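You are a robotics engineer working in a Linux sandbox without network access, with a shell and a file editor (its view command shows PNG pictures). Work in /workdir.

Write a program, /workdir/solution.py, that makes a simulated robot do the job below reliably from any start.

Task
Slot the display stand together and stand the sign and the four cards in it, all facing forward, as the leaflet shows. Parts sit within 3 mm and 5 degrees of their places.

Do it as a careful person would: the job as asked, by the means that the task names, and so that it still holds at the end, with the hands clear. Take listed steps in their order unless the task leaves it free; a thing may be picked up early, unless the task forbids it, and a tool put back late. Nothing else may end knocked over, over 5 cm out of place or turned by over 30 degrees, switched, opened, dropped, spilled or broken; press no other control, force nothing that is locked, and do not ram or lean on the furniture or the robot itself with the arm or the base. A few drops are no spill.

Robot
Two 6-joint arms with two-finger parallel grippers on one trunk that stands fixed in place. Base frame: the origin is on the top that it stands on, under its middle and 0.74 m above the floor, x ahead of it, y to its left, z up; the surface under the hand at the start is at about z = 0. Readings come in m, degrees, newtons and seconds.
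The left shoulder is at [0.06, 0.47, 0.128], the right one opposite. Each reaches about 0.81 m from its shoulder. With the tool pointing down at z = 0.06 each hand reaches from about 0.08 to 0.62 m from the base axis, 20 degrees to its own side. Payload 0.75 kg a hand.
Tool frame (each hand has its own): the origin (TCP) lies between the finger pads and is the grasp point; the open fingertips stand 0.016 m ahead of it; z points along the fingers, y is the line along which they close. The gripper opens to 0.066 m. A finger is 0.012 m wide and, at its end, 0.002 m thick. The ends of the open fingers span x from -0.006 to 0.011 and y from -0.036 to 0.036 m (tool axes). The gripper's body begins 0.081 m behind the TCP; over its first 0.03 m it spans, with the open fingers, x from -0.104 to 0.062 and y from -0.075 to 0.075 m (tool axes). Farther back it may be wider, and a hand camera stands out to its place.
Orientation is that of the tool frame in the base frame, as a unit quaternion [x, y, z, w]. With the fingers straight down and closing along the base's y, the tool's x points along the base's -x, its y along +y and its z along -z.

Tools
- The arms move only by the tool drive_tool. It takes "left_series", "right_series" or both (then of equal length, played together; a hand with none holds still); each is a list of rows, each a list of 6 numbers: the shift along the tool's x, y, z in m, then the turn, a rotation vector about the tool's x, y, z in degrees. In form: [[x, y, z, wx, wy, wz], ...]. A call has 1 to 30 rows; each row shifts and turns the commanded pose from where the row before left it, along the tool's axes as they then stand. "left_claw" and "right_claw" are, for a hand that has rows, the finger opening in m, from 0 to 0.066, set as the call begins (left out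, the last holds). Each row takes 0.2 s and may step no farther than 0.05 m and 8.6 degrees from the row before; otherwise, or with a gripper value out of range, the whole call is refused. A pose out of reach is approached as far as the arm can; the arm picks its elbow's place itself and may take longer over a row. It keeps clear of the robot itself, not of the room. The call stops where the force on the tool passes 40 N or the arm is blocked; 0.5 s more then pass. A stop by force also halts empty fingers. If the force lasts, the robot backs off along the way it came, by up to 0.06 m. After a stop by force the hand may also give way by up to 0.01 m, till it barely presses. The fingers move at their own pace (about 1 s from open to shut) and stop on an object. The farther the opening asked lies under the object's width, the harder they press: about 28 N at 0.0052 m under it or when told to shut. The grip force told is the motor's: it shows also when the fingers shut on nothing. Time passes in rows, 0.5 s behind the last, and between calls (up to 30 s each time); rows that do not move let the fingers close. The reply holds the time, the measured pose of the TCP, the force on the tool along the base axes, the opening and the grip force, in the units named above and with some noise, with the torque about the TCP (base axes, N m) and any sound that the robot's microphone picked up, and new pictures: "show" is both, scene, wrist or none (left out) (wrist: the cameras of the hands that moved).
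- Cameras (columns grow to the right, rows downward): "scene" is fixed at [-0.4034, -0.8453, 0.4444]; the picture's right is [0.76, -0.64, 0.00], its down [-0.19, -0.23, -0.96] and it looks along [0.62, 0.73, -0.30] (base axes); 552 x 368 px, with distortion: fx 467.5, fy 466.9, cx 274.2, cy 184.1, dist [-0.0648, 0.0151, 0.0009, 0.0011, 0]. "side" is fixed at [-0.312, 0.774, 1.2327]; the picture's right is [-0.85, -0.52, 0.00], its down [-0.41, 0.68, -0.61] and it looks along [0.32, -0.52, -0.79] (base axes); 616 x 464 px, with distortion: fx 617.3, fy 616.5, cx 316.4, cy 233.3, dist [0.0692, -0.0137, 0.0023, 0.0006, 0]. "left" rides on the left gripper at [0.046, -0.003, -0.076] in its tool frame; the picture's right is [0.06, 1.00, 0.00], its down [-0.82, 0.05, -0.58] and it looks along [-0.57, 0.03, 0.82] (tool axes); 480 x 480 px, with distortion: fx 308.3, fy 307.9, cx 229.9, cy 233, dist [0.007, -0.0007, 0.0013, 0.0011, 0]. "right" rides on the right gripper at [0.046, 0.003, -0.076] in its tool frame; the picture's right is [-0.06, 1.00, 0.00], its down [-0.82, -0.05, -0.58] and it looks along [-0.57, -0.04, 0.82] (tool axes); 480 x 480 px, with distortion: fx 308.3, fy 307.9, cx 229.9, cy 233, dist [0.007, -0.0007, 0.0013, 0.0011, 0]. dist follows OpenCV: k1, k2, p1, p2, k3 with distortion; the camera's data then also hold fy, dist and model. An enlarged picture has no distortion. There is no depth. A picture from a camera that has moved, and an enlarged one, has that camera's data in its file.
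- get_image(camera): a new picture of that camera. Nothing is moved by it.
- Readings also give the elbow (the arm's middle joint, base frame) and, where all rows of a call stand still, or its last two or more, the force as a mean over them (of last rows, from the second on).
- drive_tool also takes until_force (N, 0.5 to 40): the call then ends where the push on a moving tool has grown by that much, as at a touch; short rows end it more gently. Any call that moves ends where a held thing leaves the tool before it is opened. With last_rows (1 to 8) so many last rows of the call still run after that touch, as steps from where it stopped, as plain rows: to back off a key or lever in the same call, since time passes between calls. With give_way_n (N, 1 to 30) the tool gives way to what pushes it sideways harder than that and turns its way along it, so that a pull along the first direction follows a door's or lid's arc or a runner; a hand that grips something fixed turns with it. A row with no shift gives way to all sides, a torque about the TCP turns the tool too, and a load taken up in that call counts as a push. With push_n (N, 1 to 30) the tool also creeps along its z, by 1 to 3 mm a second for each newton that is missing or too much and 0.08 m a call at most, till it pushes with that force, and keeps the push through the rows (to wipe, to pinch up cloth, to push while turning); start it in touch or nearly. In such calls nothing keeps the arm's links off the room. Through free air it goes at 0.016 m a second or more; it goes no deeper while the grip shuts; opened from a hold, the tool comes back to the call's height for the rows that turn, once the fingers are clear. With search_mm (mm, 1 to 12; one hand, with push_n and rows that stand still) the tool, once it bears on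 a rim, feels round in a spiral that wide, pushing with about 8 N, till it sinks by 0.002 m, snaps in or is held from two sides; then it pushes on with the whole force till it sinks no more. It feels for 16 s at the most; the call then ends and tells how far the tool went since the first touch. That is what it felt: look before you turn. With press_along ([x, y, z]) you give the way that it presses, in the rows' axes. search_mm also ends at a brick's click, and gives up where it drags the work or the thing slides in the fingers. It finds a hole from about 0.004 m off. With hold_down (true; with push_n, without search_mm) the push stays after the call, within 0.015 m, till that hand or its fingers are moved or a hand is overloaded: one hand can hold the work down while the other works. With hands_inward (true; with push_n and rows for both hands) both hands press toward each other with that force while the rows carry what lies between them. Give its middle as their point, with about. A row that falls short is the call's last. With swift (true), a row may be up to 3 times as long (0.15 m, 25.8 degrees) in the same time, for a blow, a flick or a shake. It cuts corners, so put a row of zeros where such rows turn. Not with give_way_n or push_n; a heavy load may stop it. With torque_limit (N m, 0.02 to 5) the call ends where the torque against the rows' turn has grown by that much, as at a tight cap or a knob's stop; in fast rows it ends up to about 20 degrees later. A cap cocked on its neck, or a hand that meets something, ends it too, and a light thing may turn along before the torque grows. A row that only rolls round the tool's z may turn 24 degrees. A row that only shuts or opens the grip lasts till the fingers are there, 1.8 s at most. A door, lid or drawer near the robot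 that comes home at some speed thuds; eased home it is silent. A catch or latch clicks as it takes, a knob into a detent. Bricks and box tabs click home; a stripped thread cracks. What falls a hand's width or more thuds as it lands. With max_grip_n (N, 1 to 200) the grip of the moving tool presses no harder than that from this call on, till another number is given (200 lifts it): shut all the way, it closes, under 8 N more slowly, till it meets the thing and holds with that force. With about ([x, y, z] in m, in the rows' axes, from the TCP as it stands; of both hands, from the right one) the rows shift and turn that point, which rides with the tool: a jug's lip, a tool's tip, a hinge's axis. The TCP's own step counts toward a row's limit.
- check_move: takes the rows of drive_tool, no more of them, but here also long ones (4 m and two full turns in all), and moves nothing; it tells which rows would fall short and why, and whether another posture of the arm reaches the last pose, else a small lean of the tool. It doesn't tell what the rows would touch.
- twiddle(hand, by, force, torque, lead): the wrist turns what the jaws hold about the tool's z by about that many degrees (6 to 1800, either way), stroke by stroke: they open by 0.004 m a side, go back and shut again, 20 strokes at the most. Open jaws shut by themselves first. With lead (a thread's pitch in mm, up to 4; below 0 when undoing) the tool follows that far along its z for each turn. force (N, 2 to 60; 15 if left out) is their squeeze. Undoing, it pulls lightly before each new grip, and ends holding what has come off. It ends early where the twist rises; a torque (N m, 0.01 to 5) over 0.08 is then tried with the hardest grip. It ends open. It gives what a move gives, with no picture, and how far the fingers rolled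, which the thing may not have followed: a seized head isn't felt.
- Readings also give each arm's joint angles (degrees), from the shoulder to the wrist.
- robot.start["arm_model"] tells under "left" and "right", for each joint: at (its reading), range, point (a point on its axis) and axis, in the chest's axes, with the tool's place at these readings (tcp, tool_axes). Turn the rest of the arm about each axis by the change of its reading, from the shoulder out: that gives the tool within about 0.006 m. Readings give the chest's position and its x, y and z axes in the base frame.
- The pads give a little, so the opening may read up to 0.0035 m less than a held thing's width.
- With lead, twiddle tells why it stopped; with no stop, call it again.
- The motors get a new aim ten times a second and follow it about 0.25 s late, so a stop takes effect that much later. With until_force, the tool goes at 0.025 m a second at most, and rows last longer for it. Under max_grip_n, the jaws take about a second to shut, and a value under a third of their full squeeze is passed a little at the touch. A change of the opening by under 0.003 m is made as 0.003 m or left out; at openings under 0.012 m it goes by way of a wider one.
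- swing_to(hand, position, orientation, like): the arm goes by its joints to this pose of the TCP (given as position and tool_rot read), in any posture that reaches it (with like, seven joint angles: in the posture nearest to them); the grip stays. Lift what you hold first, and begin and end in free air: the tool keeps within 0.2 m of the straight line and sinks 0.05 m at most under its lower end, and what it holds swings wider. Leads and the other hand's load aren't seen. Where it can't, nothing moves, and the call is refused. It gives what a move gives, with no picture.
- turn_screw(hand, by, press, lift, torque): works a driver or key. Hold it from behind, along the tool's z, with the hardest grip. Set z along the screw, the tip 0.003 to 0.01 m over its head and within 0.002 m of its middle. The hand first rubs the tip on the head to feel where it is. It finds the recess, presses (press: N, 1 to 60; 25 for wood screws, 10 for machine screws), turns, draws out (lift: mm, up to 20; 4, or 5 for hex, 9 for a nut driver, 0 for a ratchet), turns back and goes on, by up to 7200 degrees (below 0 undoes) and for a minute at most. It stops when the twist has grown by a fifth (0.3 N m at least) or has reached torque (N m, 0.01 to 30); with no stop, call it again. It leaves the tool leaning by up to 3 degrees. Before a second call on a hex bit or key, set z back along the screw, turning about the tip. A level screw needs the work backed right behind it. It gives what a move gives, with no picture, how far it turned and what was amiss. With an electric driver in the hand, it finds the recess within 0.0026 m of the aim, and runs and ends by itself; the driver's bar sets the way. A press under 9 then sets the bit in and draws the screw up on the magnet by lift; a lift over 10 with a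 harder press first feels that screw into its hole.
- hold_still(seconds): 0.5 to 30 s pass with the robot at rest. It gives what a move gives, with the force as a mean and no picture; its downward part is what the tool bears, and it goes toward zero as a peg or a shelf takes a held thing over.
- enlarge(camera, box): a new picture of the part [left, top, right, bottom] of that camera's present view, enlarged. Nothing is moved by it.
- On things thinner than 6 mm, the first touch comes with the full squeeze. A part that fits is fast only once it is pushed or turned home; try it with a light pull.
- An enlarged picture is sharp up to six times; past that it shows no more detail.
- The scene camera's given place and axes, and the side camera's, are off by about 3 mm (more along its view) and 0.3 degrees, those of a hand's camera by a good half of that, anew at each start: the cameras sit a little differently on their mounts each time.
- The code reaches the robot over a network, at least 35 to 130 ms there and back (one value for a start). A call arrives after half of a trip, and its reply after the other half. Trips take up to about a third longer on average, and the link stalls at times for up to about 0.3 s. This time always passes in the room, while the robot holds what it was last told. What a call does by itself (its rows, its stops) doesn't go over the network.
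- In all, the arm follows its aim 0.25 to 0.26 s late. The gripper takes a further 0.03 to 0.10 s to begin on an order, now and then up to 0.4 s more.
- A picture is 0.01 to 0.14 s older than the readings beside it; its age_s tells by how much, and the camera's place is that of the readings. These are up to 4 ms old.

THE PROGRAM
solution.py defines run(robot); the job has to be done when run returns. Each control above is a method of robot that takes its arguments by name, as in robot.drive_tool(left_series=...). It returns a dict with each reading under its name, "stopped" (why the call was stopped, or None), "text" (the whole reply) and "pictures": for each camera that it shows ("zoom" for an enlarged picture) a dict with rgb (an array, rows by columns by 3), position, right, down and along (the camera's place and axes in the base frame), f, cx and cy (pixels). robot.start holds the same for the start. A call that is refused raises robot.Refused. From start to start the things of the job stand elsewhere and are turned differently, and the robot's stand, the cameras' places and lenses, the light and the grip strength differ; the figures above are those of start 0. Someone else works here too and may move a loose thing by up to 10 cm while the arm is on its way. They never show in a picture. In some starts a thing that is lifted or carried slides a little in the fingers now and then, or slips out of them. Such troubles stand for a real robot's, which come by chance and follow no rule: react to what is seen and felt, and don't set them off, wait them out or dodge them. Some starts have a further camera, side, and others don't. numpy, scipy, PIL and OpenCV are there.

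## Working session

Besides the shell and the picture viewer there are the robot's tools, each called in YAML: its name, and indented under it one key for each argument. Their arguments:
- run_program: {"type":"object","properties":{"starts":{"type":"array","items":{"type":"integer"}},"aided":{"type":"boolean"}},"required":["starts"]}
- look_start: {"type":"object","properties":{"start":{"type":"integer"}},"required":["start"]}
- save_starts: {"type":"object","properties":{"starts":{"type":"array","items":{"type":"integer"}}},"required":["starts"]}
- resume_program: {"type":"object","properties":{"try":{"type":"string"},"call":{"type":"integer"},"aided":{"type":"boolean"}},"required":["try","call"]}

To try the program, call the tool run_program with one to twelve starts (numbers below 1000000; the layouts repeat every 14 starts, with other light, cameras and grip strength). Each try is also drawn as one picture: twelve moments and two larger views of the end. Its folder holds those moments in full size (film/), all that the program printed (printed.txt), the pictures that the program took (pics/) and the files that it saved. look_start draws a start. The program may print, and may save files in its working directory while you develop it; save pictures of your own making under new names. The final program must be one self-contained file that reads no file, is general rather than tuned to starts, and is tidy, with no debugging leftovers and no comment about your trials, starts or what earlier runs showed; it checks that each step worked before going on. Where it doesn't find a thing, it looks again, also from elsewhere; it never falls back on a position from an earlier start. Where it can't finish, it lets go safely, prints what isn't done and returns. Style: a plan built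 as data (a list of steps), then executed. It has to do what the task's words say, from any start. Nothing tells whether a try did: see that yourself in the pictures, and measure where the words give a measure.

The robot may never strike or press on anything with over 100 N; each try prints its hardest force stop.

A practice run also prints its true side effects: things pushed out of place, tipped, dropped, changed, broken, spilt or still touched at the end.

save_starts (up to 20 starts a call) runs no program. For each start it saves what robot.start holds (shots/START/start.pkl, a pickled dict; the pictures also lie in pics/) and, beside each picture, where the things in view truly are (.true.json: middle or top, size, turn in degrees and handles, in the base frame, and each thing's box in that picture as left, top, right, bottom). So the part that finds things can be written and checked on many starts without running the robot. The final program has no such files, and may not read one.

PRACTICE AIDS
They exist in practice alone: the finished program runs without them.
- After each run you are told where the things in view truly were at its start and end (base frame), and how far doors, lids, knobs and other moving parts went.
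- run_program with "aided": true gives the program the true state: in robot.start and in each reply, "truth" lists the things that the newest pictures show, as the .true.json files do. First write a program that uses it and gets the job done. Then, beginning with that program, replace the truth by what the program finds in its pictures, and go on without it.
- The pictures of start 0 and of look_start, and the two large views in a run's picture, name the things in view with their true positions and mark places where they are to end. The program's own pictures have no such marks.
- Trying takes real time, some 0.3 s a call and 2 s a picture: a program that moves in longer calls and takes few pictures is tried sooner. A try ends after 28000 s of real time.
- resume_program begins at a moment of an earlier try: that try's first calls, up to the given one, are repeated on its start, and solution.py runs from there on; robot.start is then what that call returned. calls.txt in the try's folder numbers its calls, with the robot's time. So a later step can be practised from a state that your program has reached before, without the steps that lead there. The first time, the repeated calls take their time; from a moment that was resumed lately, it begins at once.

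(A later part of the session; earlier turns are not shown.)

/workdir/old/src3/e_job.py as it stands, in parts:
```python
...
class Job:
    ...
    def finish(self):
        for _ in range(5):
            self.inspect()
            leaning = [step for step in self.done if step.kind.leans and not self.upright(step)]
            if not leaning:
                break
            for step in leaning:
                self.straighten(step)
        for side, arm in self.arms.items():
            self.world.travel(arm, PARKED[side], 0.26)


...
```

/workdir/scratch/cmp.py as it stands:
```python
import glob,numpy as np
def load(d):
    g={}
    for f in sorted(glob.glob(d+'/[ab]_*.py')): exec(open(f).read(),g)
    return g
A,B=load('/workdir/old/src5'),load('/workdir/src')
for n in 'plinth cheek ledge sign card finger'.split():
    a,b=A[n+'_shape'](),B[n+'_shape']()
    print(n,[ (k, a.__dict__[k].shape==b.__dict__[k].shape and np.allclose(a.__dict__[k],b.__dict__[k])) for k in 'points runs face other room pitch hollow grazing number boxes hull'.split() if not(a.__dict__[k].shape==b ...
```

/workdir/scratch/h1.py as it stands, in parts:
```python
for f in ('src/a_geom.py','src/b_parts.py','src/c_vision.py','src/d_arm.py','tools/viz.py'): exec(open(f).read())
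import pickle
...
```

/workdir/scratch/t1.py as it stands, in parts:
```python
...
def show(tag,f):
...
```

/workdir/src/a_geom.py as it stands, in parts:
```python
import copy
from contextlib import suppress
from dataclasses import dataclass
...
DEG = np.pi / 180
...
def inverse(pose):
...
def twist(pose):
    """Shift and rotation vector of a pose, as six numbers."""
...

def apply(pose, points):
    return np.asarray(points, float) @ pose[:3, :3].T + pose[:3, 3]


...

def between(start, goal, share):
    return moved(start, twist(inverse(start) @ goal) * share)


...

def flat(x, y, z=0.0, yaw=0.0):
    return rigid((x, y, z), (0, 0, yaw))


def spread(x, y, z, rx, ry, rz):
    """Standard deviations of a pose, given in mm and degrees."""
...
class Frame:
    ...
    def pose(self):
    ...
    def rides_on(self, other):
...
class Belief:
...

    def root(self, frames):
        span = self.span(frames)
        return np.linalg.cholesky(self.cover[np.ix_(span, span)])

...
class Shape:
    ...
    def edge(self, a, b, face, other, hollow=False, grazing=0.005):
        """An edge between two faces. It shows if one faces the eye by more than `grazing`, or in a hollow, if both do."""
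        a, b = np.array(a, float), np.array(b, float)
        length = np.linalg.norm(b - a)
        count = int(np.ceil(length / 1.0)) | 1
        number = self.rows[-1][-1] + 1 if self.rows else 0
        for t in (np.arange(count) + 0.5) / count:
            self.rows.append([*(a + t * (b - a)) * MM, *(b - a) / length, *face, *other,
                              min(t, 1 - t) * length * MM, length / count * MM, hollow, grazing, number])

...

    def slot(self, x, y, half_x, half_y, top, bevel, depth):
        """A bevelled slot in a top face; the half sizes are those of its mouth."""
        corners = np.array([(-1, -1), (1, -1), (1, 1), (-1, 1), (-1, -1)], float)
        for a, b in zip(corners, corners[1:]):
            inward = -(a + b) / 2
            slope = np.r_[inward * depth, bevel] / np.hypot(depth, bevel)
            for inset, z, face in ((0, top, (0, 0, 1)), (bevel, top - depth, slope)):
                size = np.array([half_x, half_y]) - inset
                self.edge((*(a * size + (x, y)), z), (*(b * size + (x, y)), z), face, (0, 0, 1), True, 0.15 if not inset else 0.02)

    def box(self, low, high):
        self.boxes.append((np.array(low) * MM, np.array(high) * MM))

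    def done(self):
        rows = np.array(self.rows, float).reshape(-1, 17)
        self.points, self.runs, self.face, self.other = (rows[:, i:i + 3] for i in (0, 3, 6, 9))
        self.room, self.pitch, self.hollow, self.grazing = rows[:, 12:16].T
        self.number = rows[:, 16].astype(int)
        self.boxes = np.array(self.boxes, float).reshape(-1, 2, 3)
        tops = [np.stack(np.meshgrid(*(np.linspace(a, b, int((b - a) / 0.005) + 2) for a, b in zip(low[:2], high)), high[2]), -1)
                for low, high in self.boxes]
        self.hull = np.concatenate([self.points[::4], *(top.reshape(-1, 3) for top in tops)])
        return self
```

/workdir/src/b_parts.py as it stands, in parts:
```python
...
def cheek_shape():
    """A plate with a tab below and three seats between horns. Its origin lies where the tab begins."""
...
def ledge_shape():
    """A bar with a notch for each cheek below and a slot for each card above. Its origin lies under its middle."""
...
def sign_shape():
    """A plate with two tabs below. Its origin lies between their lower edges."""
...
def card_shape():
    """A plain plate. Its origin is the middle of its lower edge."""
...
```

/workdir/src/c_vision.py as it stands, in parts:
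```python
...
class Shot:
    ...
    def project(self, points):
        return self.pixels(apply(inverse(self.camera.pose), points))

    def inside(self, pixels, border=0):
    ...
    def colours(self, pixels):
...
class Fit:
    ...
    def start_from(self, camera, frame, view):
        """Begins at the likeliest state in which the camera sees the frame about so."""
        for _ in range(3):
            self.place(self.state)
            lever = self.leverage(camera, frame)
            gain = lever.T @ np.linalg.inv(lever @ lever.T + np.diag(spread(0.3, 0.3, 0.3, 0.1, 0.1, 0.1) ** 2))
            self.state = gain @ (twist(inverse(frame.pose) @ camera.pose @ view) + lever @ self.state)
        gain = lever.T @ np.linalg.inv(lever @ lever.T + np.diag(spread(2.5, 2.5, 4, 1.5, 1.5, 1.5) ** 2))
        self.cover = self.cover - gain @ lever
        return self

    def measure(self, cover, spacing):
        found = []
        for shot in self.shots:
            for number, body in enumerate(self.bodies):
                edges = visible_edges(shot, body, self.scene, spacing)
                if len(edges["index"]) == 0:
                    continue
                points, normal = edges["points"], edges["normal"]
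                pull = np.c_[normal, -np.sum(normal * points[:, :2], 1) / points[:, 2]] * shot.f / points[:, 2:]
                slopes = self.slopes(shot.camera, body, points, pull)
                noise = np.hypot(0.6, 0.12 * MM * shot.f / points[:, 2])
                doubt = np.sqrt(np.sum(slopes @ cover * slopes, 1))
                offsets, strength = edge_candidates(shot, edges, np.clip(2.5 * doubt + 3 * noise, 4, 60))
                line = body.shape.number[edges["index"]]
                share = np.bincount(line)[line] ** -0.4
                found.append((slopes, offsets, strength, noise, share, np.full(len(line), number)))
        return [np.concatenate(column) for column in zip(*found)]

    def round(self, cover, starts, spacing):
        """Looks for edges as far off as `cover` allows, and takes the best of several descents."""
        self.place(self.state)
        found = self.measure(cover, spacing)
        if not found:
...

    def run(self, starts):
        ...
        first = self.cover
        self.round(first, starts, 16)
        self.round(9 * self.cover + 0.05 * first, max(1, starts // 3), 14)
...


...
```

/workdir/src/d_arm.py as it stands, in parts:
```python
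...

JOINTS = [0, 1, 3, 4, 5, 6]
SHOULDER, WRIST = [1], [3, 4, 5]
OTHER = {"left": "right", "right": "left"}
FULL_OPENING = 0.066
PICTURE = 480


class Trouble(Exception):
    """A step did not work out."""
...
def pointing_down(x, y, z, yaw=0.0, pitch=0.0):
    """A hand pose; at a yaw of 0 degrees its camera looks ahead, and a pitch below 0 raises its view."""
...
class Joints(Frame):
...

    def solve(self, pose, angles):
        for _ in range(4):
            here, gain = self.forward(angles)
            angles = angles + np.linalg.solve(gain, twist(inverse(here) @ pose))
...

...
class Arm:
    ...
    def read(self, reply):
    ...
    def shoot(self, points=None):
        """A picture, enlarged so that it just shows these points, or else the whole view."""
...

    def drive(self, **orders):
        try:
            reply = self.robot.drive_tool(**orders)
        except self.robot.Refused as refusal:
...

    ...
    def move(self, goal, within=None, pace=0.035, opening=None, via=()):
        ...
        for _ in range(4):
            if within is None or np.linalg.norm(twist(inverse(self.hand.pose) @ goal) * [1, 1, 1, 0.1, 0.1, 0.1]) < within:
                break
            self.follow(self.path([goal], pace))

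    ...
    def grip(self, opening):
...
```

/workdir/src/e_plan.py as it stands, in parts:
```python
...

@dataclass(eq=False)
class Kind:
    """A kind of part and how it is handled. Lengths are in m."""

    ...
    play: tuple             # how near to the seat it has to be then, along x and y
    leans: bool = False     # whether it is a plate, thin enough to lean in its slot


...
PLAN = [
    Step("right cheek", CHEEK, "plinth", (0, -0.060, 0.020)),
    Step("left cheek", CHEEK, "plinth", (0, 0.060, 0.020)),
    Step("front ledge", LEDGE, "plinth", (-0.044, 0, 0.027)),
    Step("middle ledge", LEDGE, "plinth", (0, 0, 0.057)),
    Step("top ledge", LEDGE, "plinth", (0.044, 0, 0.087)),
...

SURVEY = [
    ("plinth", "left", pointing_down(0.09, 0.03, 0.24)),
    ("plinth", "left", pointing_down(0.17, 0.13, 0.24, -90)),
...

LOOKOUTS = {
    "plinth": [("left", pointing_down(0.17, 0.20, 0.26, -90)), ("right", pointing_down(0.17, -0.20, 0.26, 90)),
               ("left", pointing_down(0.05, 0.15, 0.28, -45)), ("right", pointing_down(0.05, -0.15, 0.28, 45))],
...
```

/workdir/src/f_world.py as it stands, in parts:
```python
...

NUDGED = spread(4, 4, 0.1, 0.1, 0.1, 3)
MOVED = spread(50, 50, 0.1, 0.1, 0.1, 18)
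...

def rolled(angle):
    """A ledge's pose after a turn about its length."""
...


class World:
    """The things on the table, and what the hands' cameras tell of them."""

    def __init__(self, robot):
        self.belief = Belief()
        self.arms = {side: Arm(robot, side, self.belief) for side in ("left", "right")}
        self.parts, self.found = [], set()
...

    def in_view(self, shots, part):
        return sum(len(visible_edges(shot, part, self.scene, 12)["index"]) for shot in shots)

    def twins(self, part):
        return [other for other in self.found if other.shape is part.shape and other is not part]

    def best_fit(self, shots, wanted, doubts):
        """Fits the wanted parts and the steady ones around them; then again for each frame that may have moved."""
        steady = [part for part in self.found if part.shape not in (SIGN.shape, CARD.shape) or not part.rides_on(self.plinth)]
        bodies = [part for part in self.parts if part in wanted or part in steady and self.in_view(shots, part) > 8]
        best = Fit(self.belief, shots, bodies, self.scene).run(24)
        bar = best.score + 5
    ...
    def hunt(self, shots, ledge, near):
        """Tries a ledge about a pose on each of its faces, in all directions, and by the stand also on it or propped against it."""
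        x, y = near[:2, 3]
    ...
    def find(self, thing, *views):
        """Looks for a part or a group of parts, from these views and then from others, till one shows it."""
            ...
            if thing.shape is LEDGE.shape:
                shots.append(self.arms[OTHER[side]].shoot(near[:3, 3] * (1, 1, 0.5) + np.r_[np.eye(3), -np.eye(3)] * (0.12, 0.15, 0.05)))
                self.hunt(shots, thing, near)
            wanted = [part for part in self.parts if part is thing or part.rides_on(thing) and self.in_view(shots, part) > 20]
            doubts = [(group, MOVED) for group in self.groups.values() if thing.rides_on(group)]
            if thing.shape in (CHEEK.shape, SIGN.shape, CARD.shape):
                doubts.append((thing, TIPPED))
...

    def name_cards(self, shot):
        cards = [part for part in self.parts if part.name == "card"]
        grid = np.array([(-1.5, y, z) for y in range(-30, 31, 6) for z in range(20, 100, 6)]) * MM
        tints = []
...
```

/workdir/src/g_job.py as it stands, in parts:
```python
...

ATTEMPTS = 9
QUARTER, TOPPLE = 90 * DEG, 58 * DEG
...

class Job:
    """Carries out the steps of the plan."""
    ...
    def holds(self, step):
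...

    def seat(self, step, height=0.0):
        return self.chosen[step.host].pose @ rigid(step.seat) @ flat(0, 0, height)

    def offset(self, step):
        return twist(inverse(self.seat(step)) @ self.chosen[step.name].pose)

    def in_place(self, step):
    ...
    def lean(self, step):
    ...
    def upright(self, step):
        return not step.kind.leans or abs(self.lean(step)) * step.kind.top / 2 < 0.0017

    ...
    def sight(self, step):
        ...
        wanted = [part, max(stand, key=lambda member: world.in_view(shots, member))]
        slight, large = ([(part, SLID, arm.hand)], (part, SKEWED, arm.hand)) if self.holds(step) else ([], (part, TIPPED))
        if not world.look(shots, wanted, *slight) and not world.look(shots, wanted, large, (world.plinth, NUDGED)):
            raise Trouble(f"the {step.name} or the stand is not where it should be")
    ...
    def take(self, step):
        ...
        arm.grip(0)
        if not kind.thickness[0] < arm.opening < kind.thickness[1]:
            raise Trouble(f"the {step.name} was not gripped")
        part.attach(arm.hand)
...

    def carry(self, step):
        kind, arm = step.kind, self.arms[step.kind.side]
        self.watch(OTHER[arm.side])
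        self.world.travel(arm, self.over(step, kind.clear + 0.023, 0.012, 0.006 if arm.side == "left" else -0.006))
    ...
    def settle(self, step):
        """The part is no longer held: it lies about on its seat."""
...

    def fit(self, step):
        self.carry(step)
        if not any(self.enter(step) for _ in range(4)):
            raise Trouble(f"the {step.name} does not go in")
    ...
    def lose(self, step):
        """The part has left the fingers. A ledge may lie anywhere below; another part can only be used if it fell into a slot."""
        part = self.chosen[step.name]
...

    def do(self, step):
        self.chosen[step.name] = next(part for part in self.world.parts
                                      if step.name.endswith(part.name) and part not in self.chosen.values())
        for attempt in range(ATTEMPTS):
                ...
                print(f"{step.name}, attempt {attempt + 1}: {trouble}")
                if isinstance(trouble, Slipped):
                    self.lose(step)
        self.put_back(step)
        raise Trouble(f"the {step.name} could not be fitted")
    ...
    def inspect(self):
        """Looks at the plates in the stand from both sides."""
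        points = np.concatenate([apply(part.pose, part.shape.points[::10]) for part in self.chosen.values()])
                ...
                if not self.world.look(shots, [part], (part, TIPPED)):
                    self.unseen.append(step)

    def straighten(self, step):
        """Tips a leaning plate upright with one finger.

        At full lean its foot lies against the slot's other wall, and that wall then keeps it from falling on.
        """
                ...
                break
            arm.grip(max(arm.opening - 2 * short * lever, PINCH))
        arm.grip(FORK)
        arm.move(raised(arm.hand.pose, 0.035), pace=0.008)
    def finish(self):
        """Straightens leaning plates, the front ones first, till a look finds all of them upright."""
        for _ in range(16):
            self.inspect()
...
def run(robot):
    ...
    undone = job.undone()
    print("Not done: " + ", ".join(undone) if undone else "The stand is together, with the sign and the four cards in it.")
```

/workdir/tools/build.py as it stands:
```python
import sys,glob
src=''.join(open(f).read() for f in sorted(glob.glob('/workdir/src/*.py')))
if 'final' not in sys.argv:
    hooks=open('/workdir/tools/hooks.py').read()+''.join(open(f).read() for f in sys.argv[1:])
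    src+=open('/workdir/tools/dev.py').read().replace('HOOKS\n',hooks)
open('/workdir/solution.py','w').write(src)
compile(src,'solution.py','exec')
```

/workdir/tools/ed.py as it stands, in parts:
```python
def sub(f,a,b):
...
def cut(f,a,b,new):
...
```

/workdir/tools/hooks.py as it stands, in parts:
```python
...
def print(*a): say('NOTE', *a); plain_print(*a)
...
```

```bash
cd /workdir && python3 - <<'E'
exec(open('/workdir/tools/ed.py').read())
f='src/a_geom.py'
sub(f,'import copy\n','''"""Slots the display stand together and stands the sign and the four cards in it.

PLAN lists the steps: which part goes onto which seat. The left hand builds the stand and the right hand fills it.
The arms' readings are too coarse for these fits, so the parts' edges are fitted to the pictures of the hands'
cameras, which tells where the parts are and also how far the readings are off. While one hand inserts a part, the
other one watches. Each step is checked and, if need be, tried again; last, leaning plates are tipped upright.
"""

import copy
''')
sub(f,'''        """An edge between two faces. It shows if one faces the eye by more than `grazing`, or in a hollow, if both do."""''',
 '''        """An edge between two faces. It shows if one of them (in a hollow, each) faces the eye by over `grazing`."""''')
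cut(f,'    def slot(self','    def box(self','''    def slot(self, y, half_x, half_y, top):
        """A bevelled slot in a top face; the half sizes are those of its mouth."""
        bevel, depth, up = 1.2, 1.8, (0, 0, 1)
        corners = np.array([(-1, -1), (1, -1), (1, 1), (-1, 1), (-1, -1)], float)
        for a, b in zip(corners, corners[1:]):
            slope = np.r_[-(a + b) / 2 * depth, bevel] / np.hypot(depth, bevel)
            for inset, z, face, grazing in ((0, top, up, 0.15), (bevel, top - depth, slope, 0.02)):
                size = np.array([half_x, half_y]) - inset
                self.edge((*(a * size + (0, y)), z), (*(b * size + (0, y)), z), face, up, True, grazing)

''')
cut(f,'        tops = [np.stack','        return self\n','''        self.hull = self.points[::4]
        for low, high in self.boxes:
            lines = [np.linspace(a, b, int((b - a) / 0.005) + 2) for a, b in zip(low[:2], high)]
            self.hull = np.r_[self.hull, np.stack(np.meshgrid(*lines, high[2]), -1).reshape(-1, 3)]
''')
sub(f,'''    def done(self):
''','''    def done(self):
        """Turns what was drawn into arrays; the hull's points stand for the body when a hand has to pass it."""
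''')
sub(f,'''    def root(self, frames):
''','''    def root(self, frames):
        """The square root of these frames' covariance."""
''')
sub(f,'''def between(start, goal, share):
''','''def between(start, goal, share):
    """The pose that lies this share of the way from one to another."""
''')
sub(f,'''def flat(x, y, z=0.0, yaw=0.0):
''','''def flat(x, y, z=0.0, yaw=0.0):
    """A pose that is turned about z alone."""
''')
sub(f,'''def apply(pose, points):
''','''def apply(pose, points):
    """Points given in a pose's axes, in the axes that the pose is given in."""
''')

f='src/c_vision.py'
sub(f,'''    def measure(self, cover, spacing):
''','''    def measure(self, cover, spacing):
        """For each model point in view: its slopes, the edges across it, its noise, its weight and its body."""
''')
sub(f,'''    def round(self, cover''','''    def descend(self, cover''')
s=open('/workdir/'+f).read().replace('self.round(','self.descend('); open('/workdir/'+f,'w').write(s)

f='src/d_arm.py'
sub(f,'''            if within is None or np.linalg.norm(twist(inverse(self.hand.pose) @ goal) * [1, 1, 1, 0.1, 0.1, 0.1]) < within:
''','''            miss = twist(inverse(self.hand.pose) @ goal) * [1, 1, 1, 0.1, 0.1, 0.1]
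            if within is None or np.linalg.norm(miss) < within:
''')
sub(f,'''JOINTS = [0, 1, 3, 4, 5, 6]
SHOULDER, WRIST = [1], [3, 4, 5]
''','''JOINTS = [0, 1, 3, 4, 5, 6]         # those of the seven readings that belong to a real joint
SHOULDER, WRIST = [1], [3, 4, 5]    # among these six
''')
sub(f,'''PICTURE = 480
''','''PICTURE = 480                       # a hand camera's width and height in pixels
''')
sub(f,'''    def solve(self, pose, angles):
''','''    def solve(self, pose, angles):
        """The angles near these that give the pose."""
''')
sub(f,'''    def drive(self, **orders):
''','''    def drive(self, **orders):
        """One call of the arm. Whatever keeps it from running through is raised as Trouble."""
''')

f='src/e_plan.py'
cut(f,'    leans: bool = False','@dataclass(eq=False)\nclass Step','''    lean: float = 0.0       # for a plate that can lean in its slot, the lean (rad) that may stay


CHEEK = Kind(cheek_shape(), "left", [pointing_down(0.022, 0, 0.062)],
             foot=-0.0115, top=0.080, thickness=(0.003, 0.009), gap=0.032, release=0.032,
             clear=0.0115, entry=0.0115, play=(0.0008, 0.0005))
LEDGE = Kind(ledge_shape(), "left",
             [pointing_down(0, y, z, -90) for z in (0.020, 0.025, 0.029) for y in (0, 0.033, -0.033)],
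             foot=0, top=0.022, thickness=(0.019, 0.028), gap=0.042, release=0.038,
             clear=0.013, entry=0.005, play=(0.0005, 0.00025))
SIGN = Kind(sign_shape(), "right", [pointing_down(0, 0, 0.108, 90, -15)],
            foot=0, top=0.122, thickness=(0.0002, 0.004), gap=0.026, release=0.018,
            clear=0.012, entry=0.012, play=(0.0004, 0.0007), lean=1.35 * DEG)
CARD = Kind(card_shape(), "right", [pointing_down(0, 0, 0.098, 90, -15)],
            foot=0, top=0.105, thickness=(0.0002, 0.004), gap=0.026, release=0.016,
            clear=0.012, entry=0.012, play=(0.0004, 0.0007), lean=0.95 * DEG)


''')
sub(f,'SURVEY = [\n','# The views that the job begins with: what is looked for, by which hand and from where.\nSURVEY = [\n')
sub(f,'LOOKOUTS = {\n','# Further views, for a thing that the first one does not show.\nLOOKOUTS = {\n')

f='src/f_world.py'
cut(f,'NUDGED = ','def rolled','''# How far a thing may lie from where it is believed to be.
NUDGED = spread(4, 4, 0.1, 0.1, 0.1, 3)     # pushed a little on the table
MOVED = spread(50, 50, 0.1, 0.1, 0.1, 18)   # put elsewhere on it
TUMBLED = spread(45, 45, 10, 6, 4, 14)      # fallen from a hand
TIPPED = spread(4, 1, 2, 1, 10, 1)          # leaning in its slot
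SLID = spread(3, 0.1, 7, 0.1, 4, 0.1)       # slid a little between the fingers
SKEWED = spread(15, 0.5, 8, 1, 8, 1)        # slid far between them


''')
sub(f,'''        steady = [part for part in self.found if part.shape not in (SIGN.shape, CARD.shape) or not part.rides_on(self.plinth)]
''','''        steady = [part for part in self.found
                  if part.shape not in (SIGN.shape, CARD.shape) or not part.rides_on(self.plinth)]
''')
sub(f,'''        """Tries a ledge about a pose on each of its faces, in all directions, and by the stand also on it or propped against it."""''',
'''        """Tries a ledge near a pose on each face and in all directions; by the stand also on it or propped on it."""''')
sub(f,'''                shots.append(self.arms[OTHER[side]].shoot(near[:3, 3] * (1, 1, 0.5) + np.r_[np.eye(3), -np.eye(3)] * (0.12, 0.15, 0.05)))
''','''                around = near[:3, 3] * (1, 1, 0.5) + np.r_[np.eye(3), -np.eye(3)] * (0.12, 0.15, 0.05)
                shots.append(self.arms[OTHER[side]].shoot(around))
''')
sub(f,'''            wanted = [part for part in self.parts if part is thing or part.rides_on(thing) and self.in_view(shots, part) > 20]
''','''            wanted = [part for part in self.parts
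                      if part is thing or part.rides_on(thing) and self.in_view(shots, part) > 20]
''')
sub(f,'''    def name_cards(self, shot):
''','''    def name_cards(self, shot):
        """Tells the cards apart by their colours."""
''')
sub(f,'''    def in_view(self, shots, part):
''','''    def in_view(self, shots, part):
        """How many of the part's edge points the pictures should show."""
''')
sub(f,'''    def twins(self, part):
''','''    def twins(self, part):
        """The other parts of the same shape, which it could be mistaken for."""
''')
sub(f,'''    """The things on the table, and what the hands' cameras tell of them."""
''','''    """The things on the table, and what the hands' cameras tell of them.

    The places given at first only tell where the search begins: no part is used before a picture has shown it.
    """
''')

f='src/g_job.py'
cut(f,'ATTEMPTS = ','class Job','''ATTEMPTS, ROUNDS = 9, 20                    # at one step, and at straightening
QUARTER, TOPPLE = 90 * DEG, 58 * DEG        # turns of a ledge: onto its next face, and till it falls there
PINCH, LOOSE, FORK = 0.004, 0.0065, 0.018   # finger openings around a plate
FULL_LEAN, PROPPED = 4.8 * DEG, 2 * DEG     # leans of a plate: against its slot's wall, and on a finger


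''')
s=open('/workdir/'+f).read().replace('kind.leans','kind.lean'); open('/workdir/'+f,'w').write(s)
sub(f,'''        return not step.kind.lean or abs(self.lean(step)) * step.kind.top / 2 < 0.0017
''','''        return not step.kind.lean or abs(self.lean(step)) < step.kind.lean
''')
sub(f,'''        slight, large = ([(part, SLID, arm.hand)], (part, SKEWED, arm.hand)) if self.holds(step) else ([], (part, TIPPED))
''','''        slight = [(part, SLID, arm.hand)] if self.holds(step) else []
        large = (part, SKEWED, arm.hand) if self.holds(step) else (part, TIPPED)
''')
sub(f,'''        """The part has left the fingers. A ledge may lie anywhere below; another part can only be used if it fell into a slot."""''',
'''        """The part has left the fingers. A ledge may lie anywhere below; others are looked for in the slots."""''')
sub(f,'''                if isinstance(trouble, Slipped):
                    self.lose(step)
''','''                if isinstance(trouble, Slipped) or self.holds(step) and not self.grips(step):
                    self.lose(step)
''')
sub(f,'''        if not kind.thickness[0] < arm.opening < kind.thickness[1]:
''','''        if not self.grips(step):
''')
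sub(f,'''    def seat(self, step, height=0.0):
''','''    def grips(self, step):
        """Whether the fingers stand as far apart as the part is thick."""
        least, most = step.kind.thickness
        return least < self.arms[step.kind.side].opening < most

    def seat(self, step, height=0.0):
''')
sub(f,'''    def offset(self, step):
''','''    def offset(self, step):
        """The part's shift and turn from its seat."""
''')
sub(f,'''        for _ in range(3):
            self.settle(step)
''','''        for _ in range(5):
            self.settle(step)
''')
sub(f,'''            arm.grip(max(arm.opening - 2 * short * lever, PINCH))
''','''            arm.grip(max(arm.opening - min(2 * short * lever, 0.004), PINCH))
''')
sub(f,'range(16)','range(ROUNDS)')
sub(f,'''        """Looks at the plates in the stand from both sides."""''','''        """Looks at the plates in the stand from both sides, and from elsewhere for one that does not show."""''')
sub(f,'''                    self.unseen.append(step)
''','''                    self.unseen.append(step)
        for step in self.unseen.copy():
            with suppress(Trouble):
                self.world.find(self.chosen[step.name])
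                self.unseen.remove(step)
''')
sub(f,'''    print("Not done: " + ", ".join(undone) if undone else "The stand is together, with the sign and the four cards in it.")''',
'''    if undone:
        print("Not done: " + ", ".join(undone))
    else:
        print("The stand is together, with the sign and the four cards in it.")''')
sub(f,'''    def carry(self, step):
''','''    def carry(self, step):
        """Takes the part over its seat, a little off so that the hand's camera sees both."""
''')
sub(f,'''    def fit(self, step):
''','''    def fit(self, step):
        """Puts the held part in, lets go and checks that it sits there."""
''')
sub(f,'''    def do(self, step):
''','''    def do(self, step):
        """Takes and fits the step's part, and begins again from a new look if that goes wrong."""
''')
s=open('/workdir/tools/hooks.py').read().replace('kind.leans','kind.lean'); open('/workdir/tools/hooks.py','w').write(s)
E
python3 scratch/cmp.py; awk 'length>120{print FILENAME":"FNR": "length}' src/*.py; grep -n "leans" src/*.py exp/drops.py tools/*.py | cut -c1-150
```

```text
plinth []
cheek []
ledge []
sign []
card []
finger []
src/g_job.py:8:FULL_LEAN, PROPPED = 4.8 * DEG, 2 * DEG     # leans of a plate: against its slot's wall, and on a finger
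tools/hooks.py:11:wrap(Job, 'inspect', lambda j, r: say('  leans', {s.name: r1(j.offset(s)[4] / DEG) for s in j.done if s.kind.lean}))
```

```bash
cd /workdir && python3 tools/build.py
```

```text
(no output)
```

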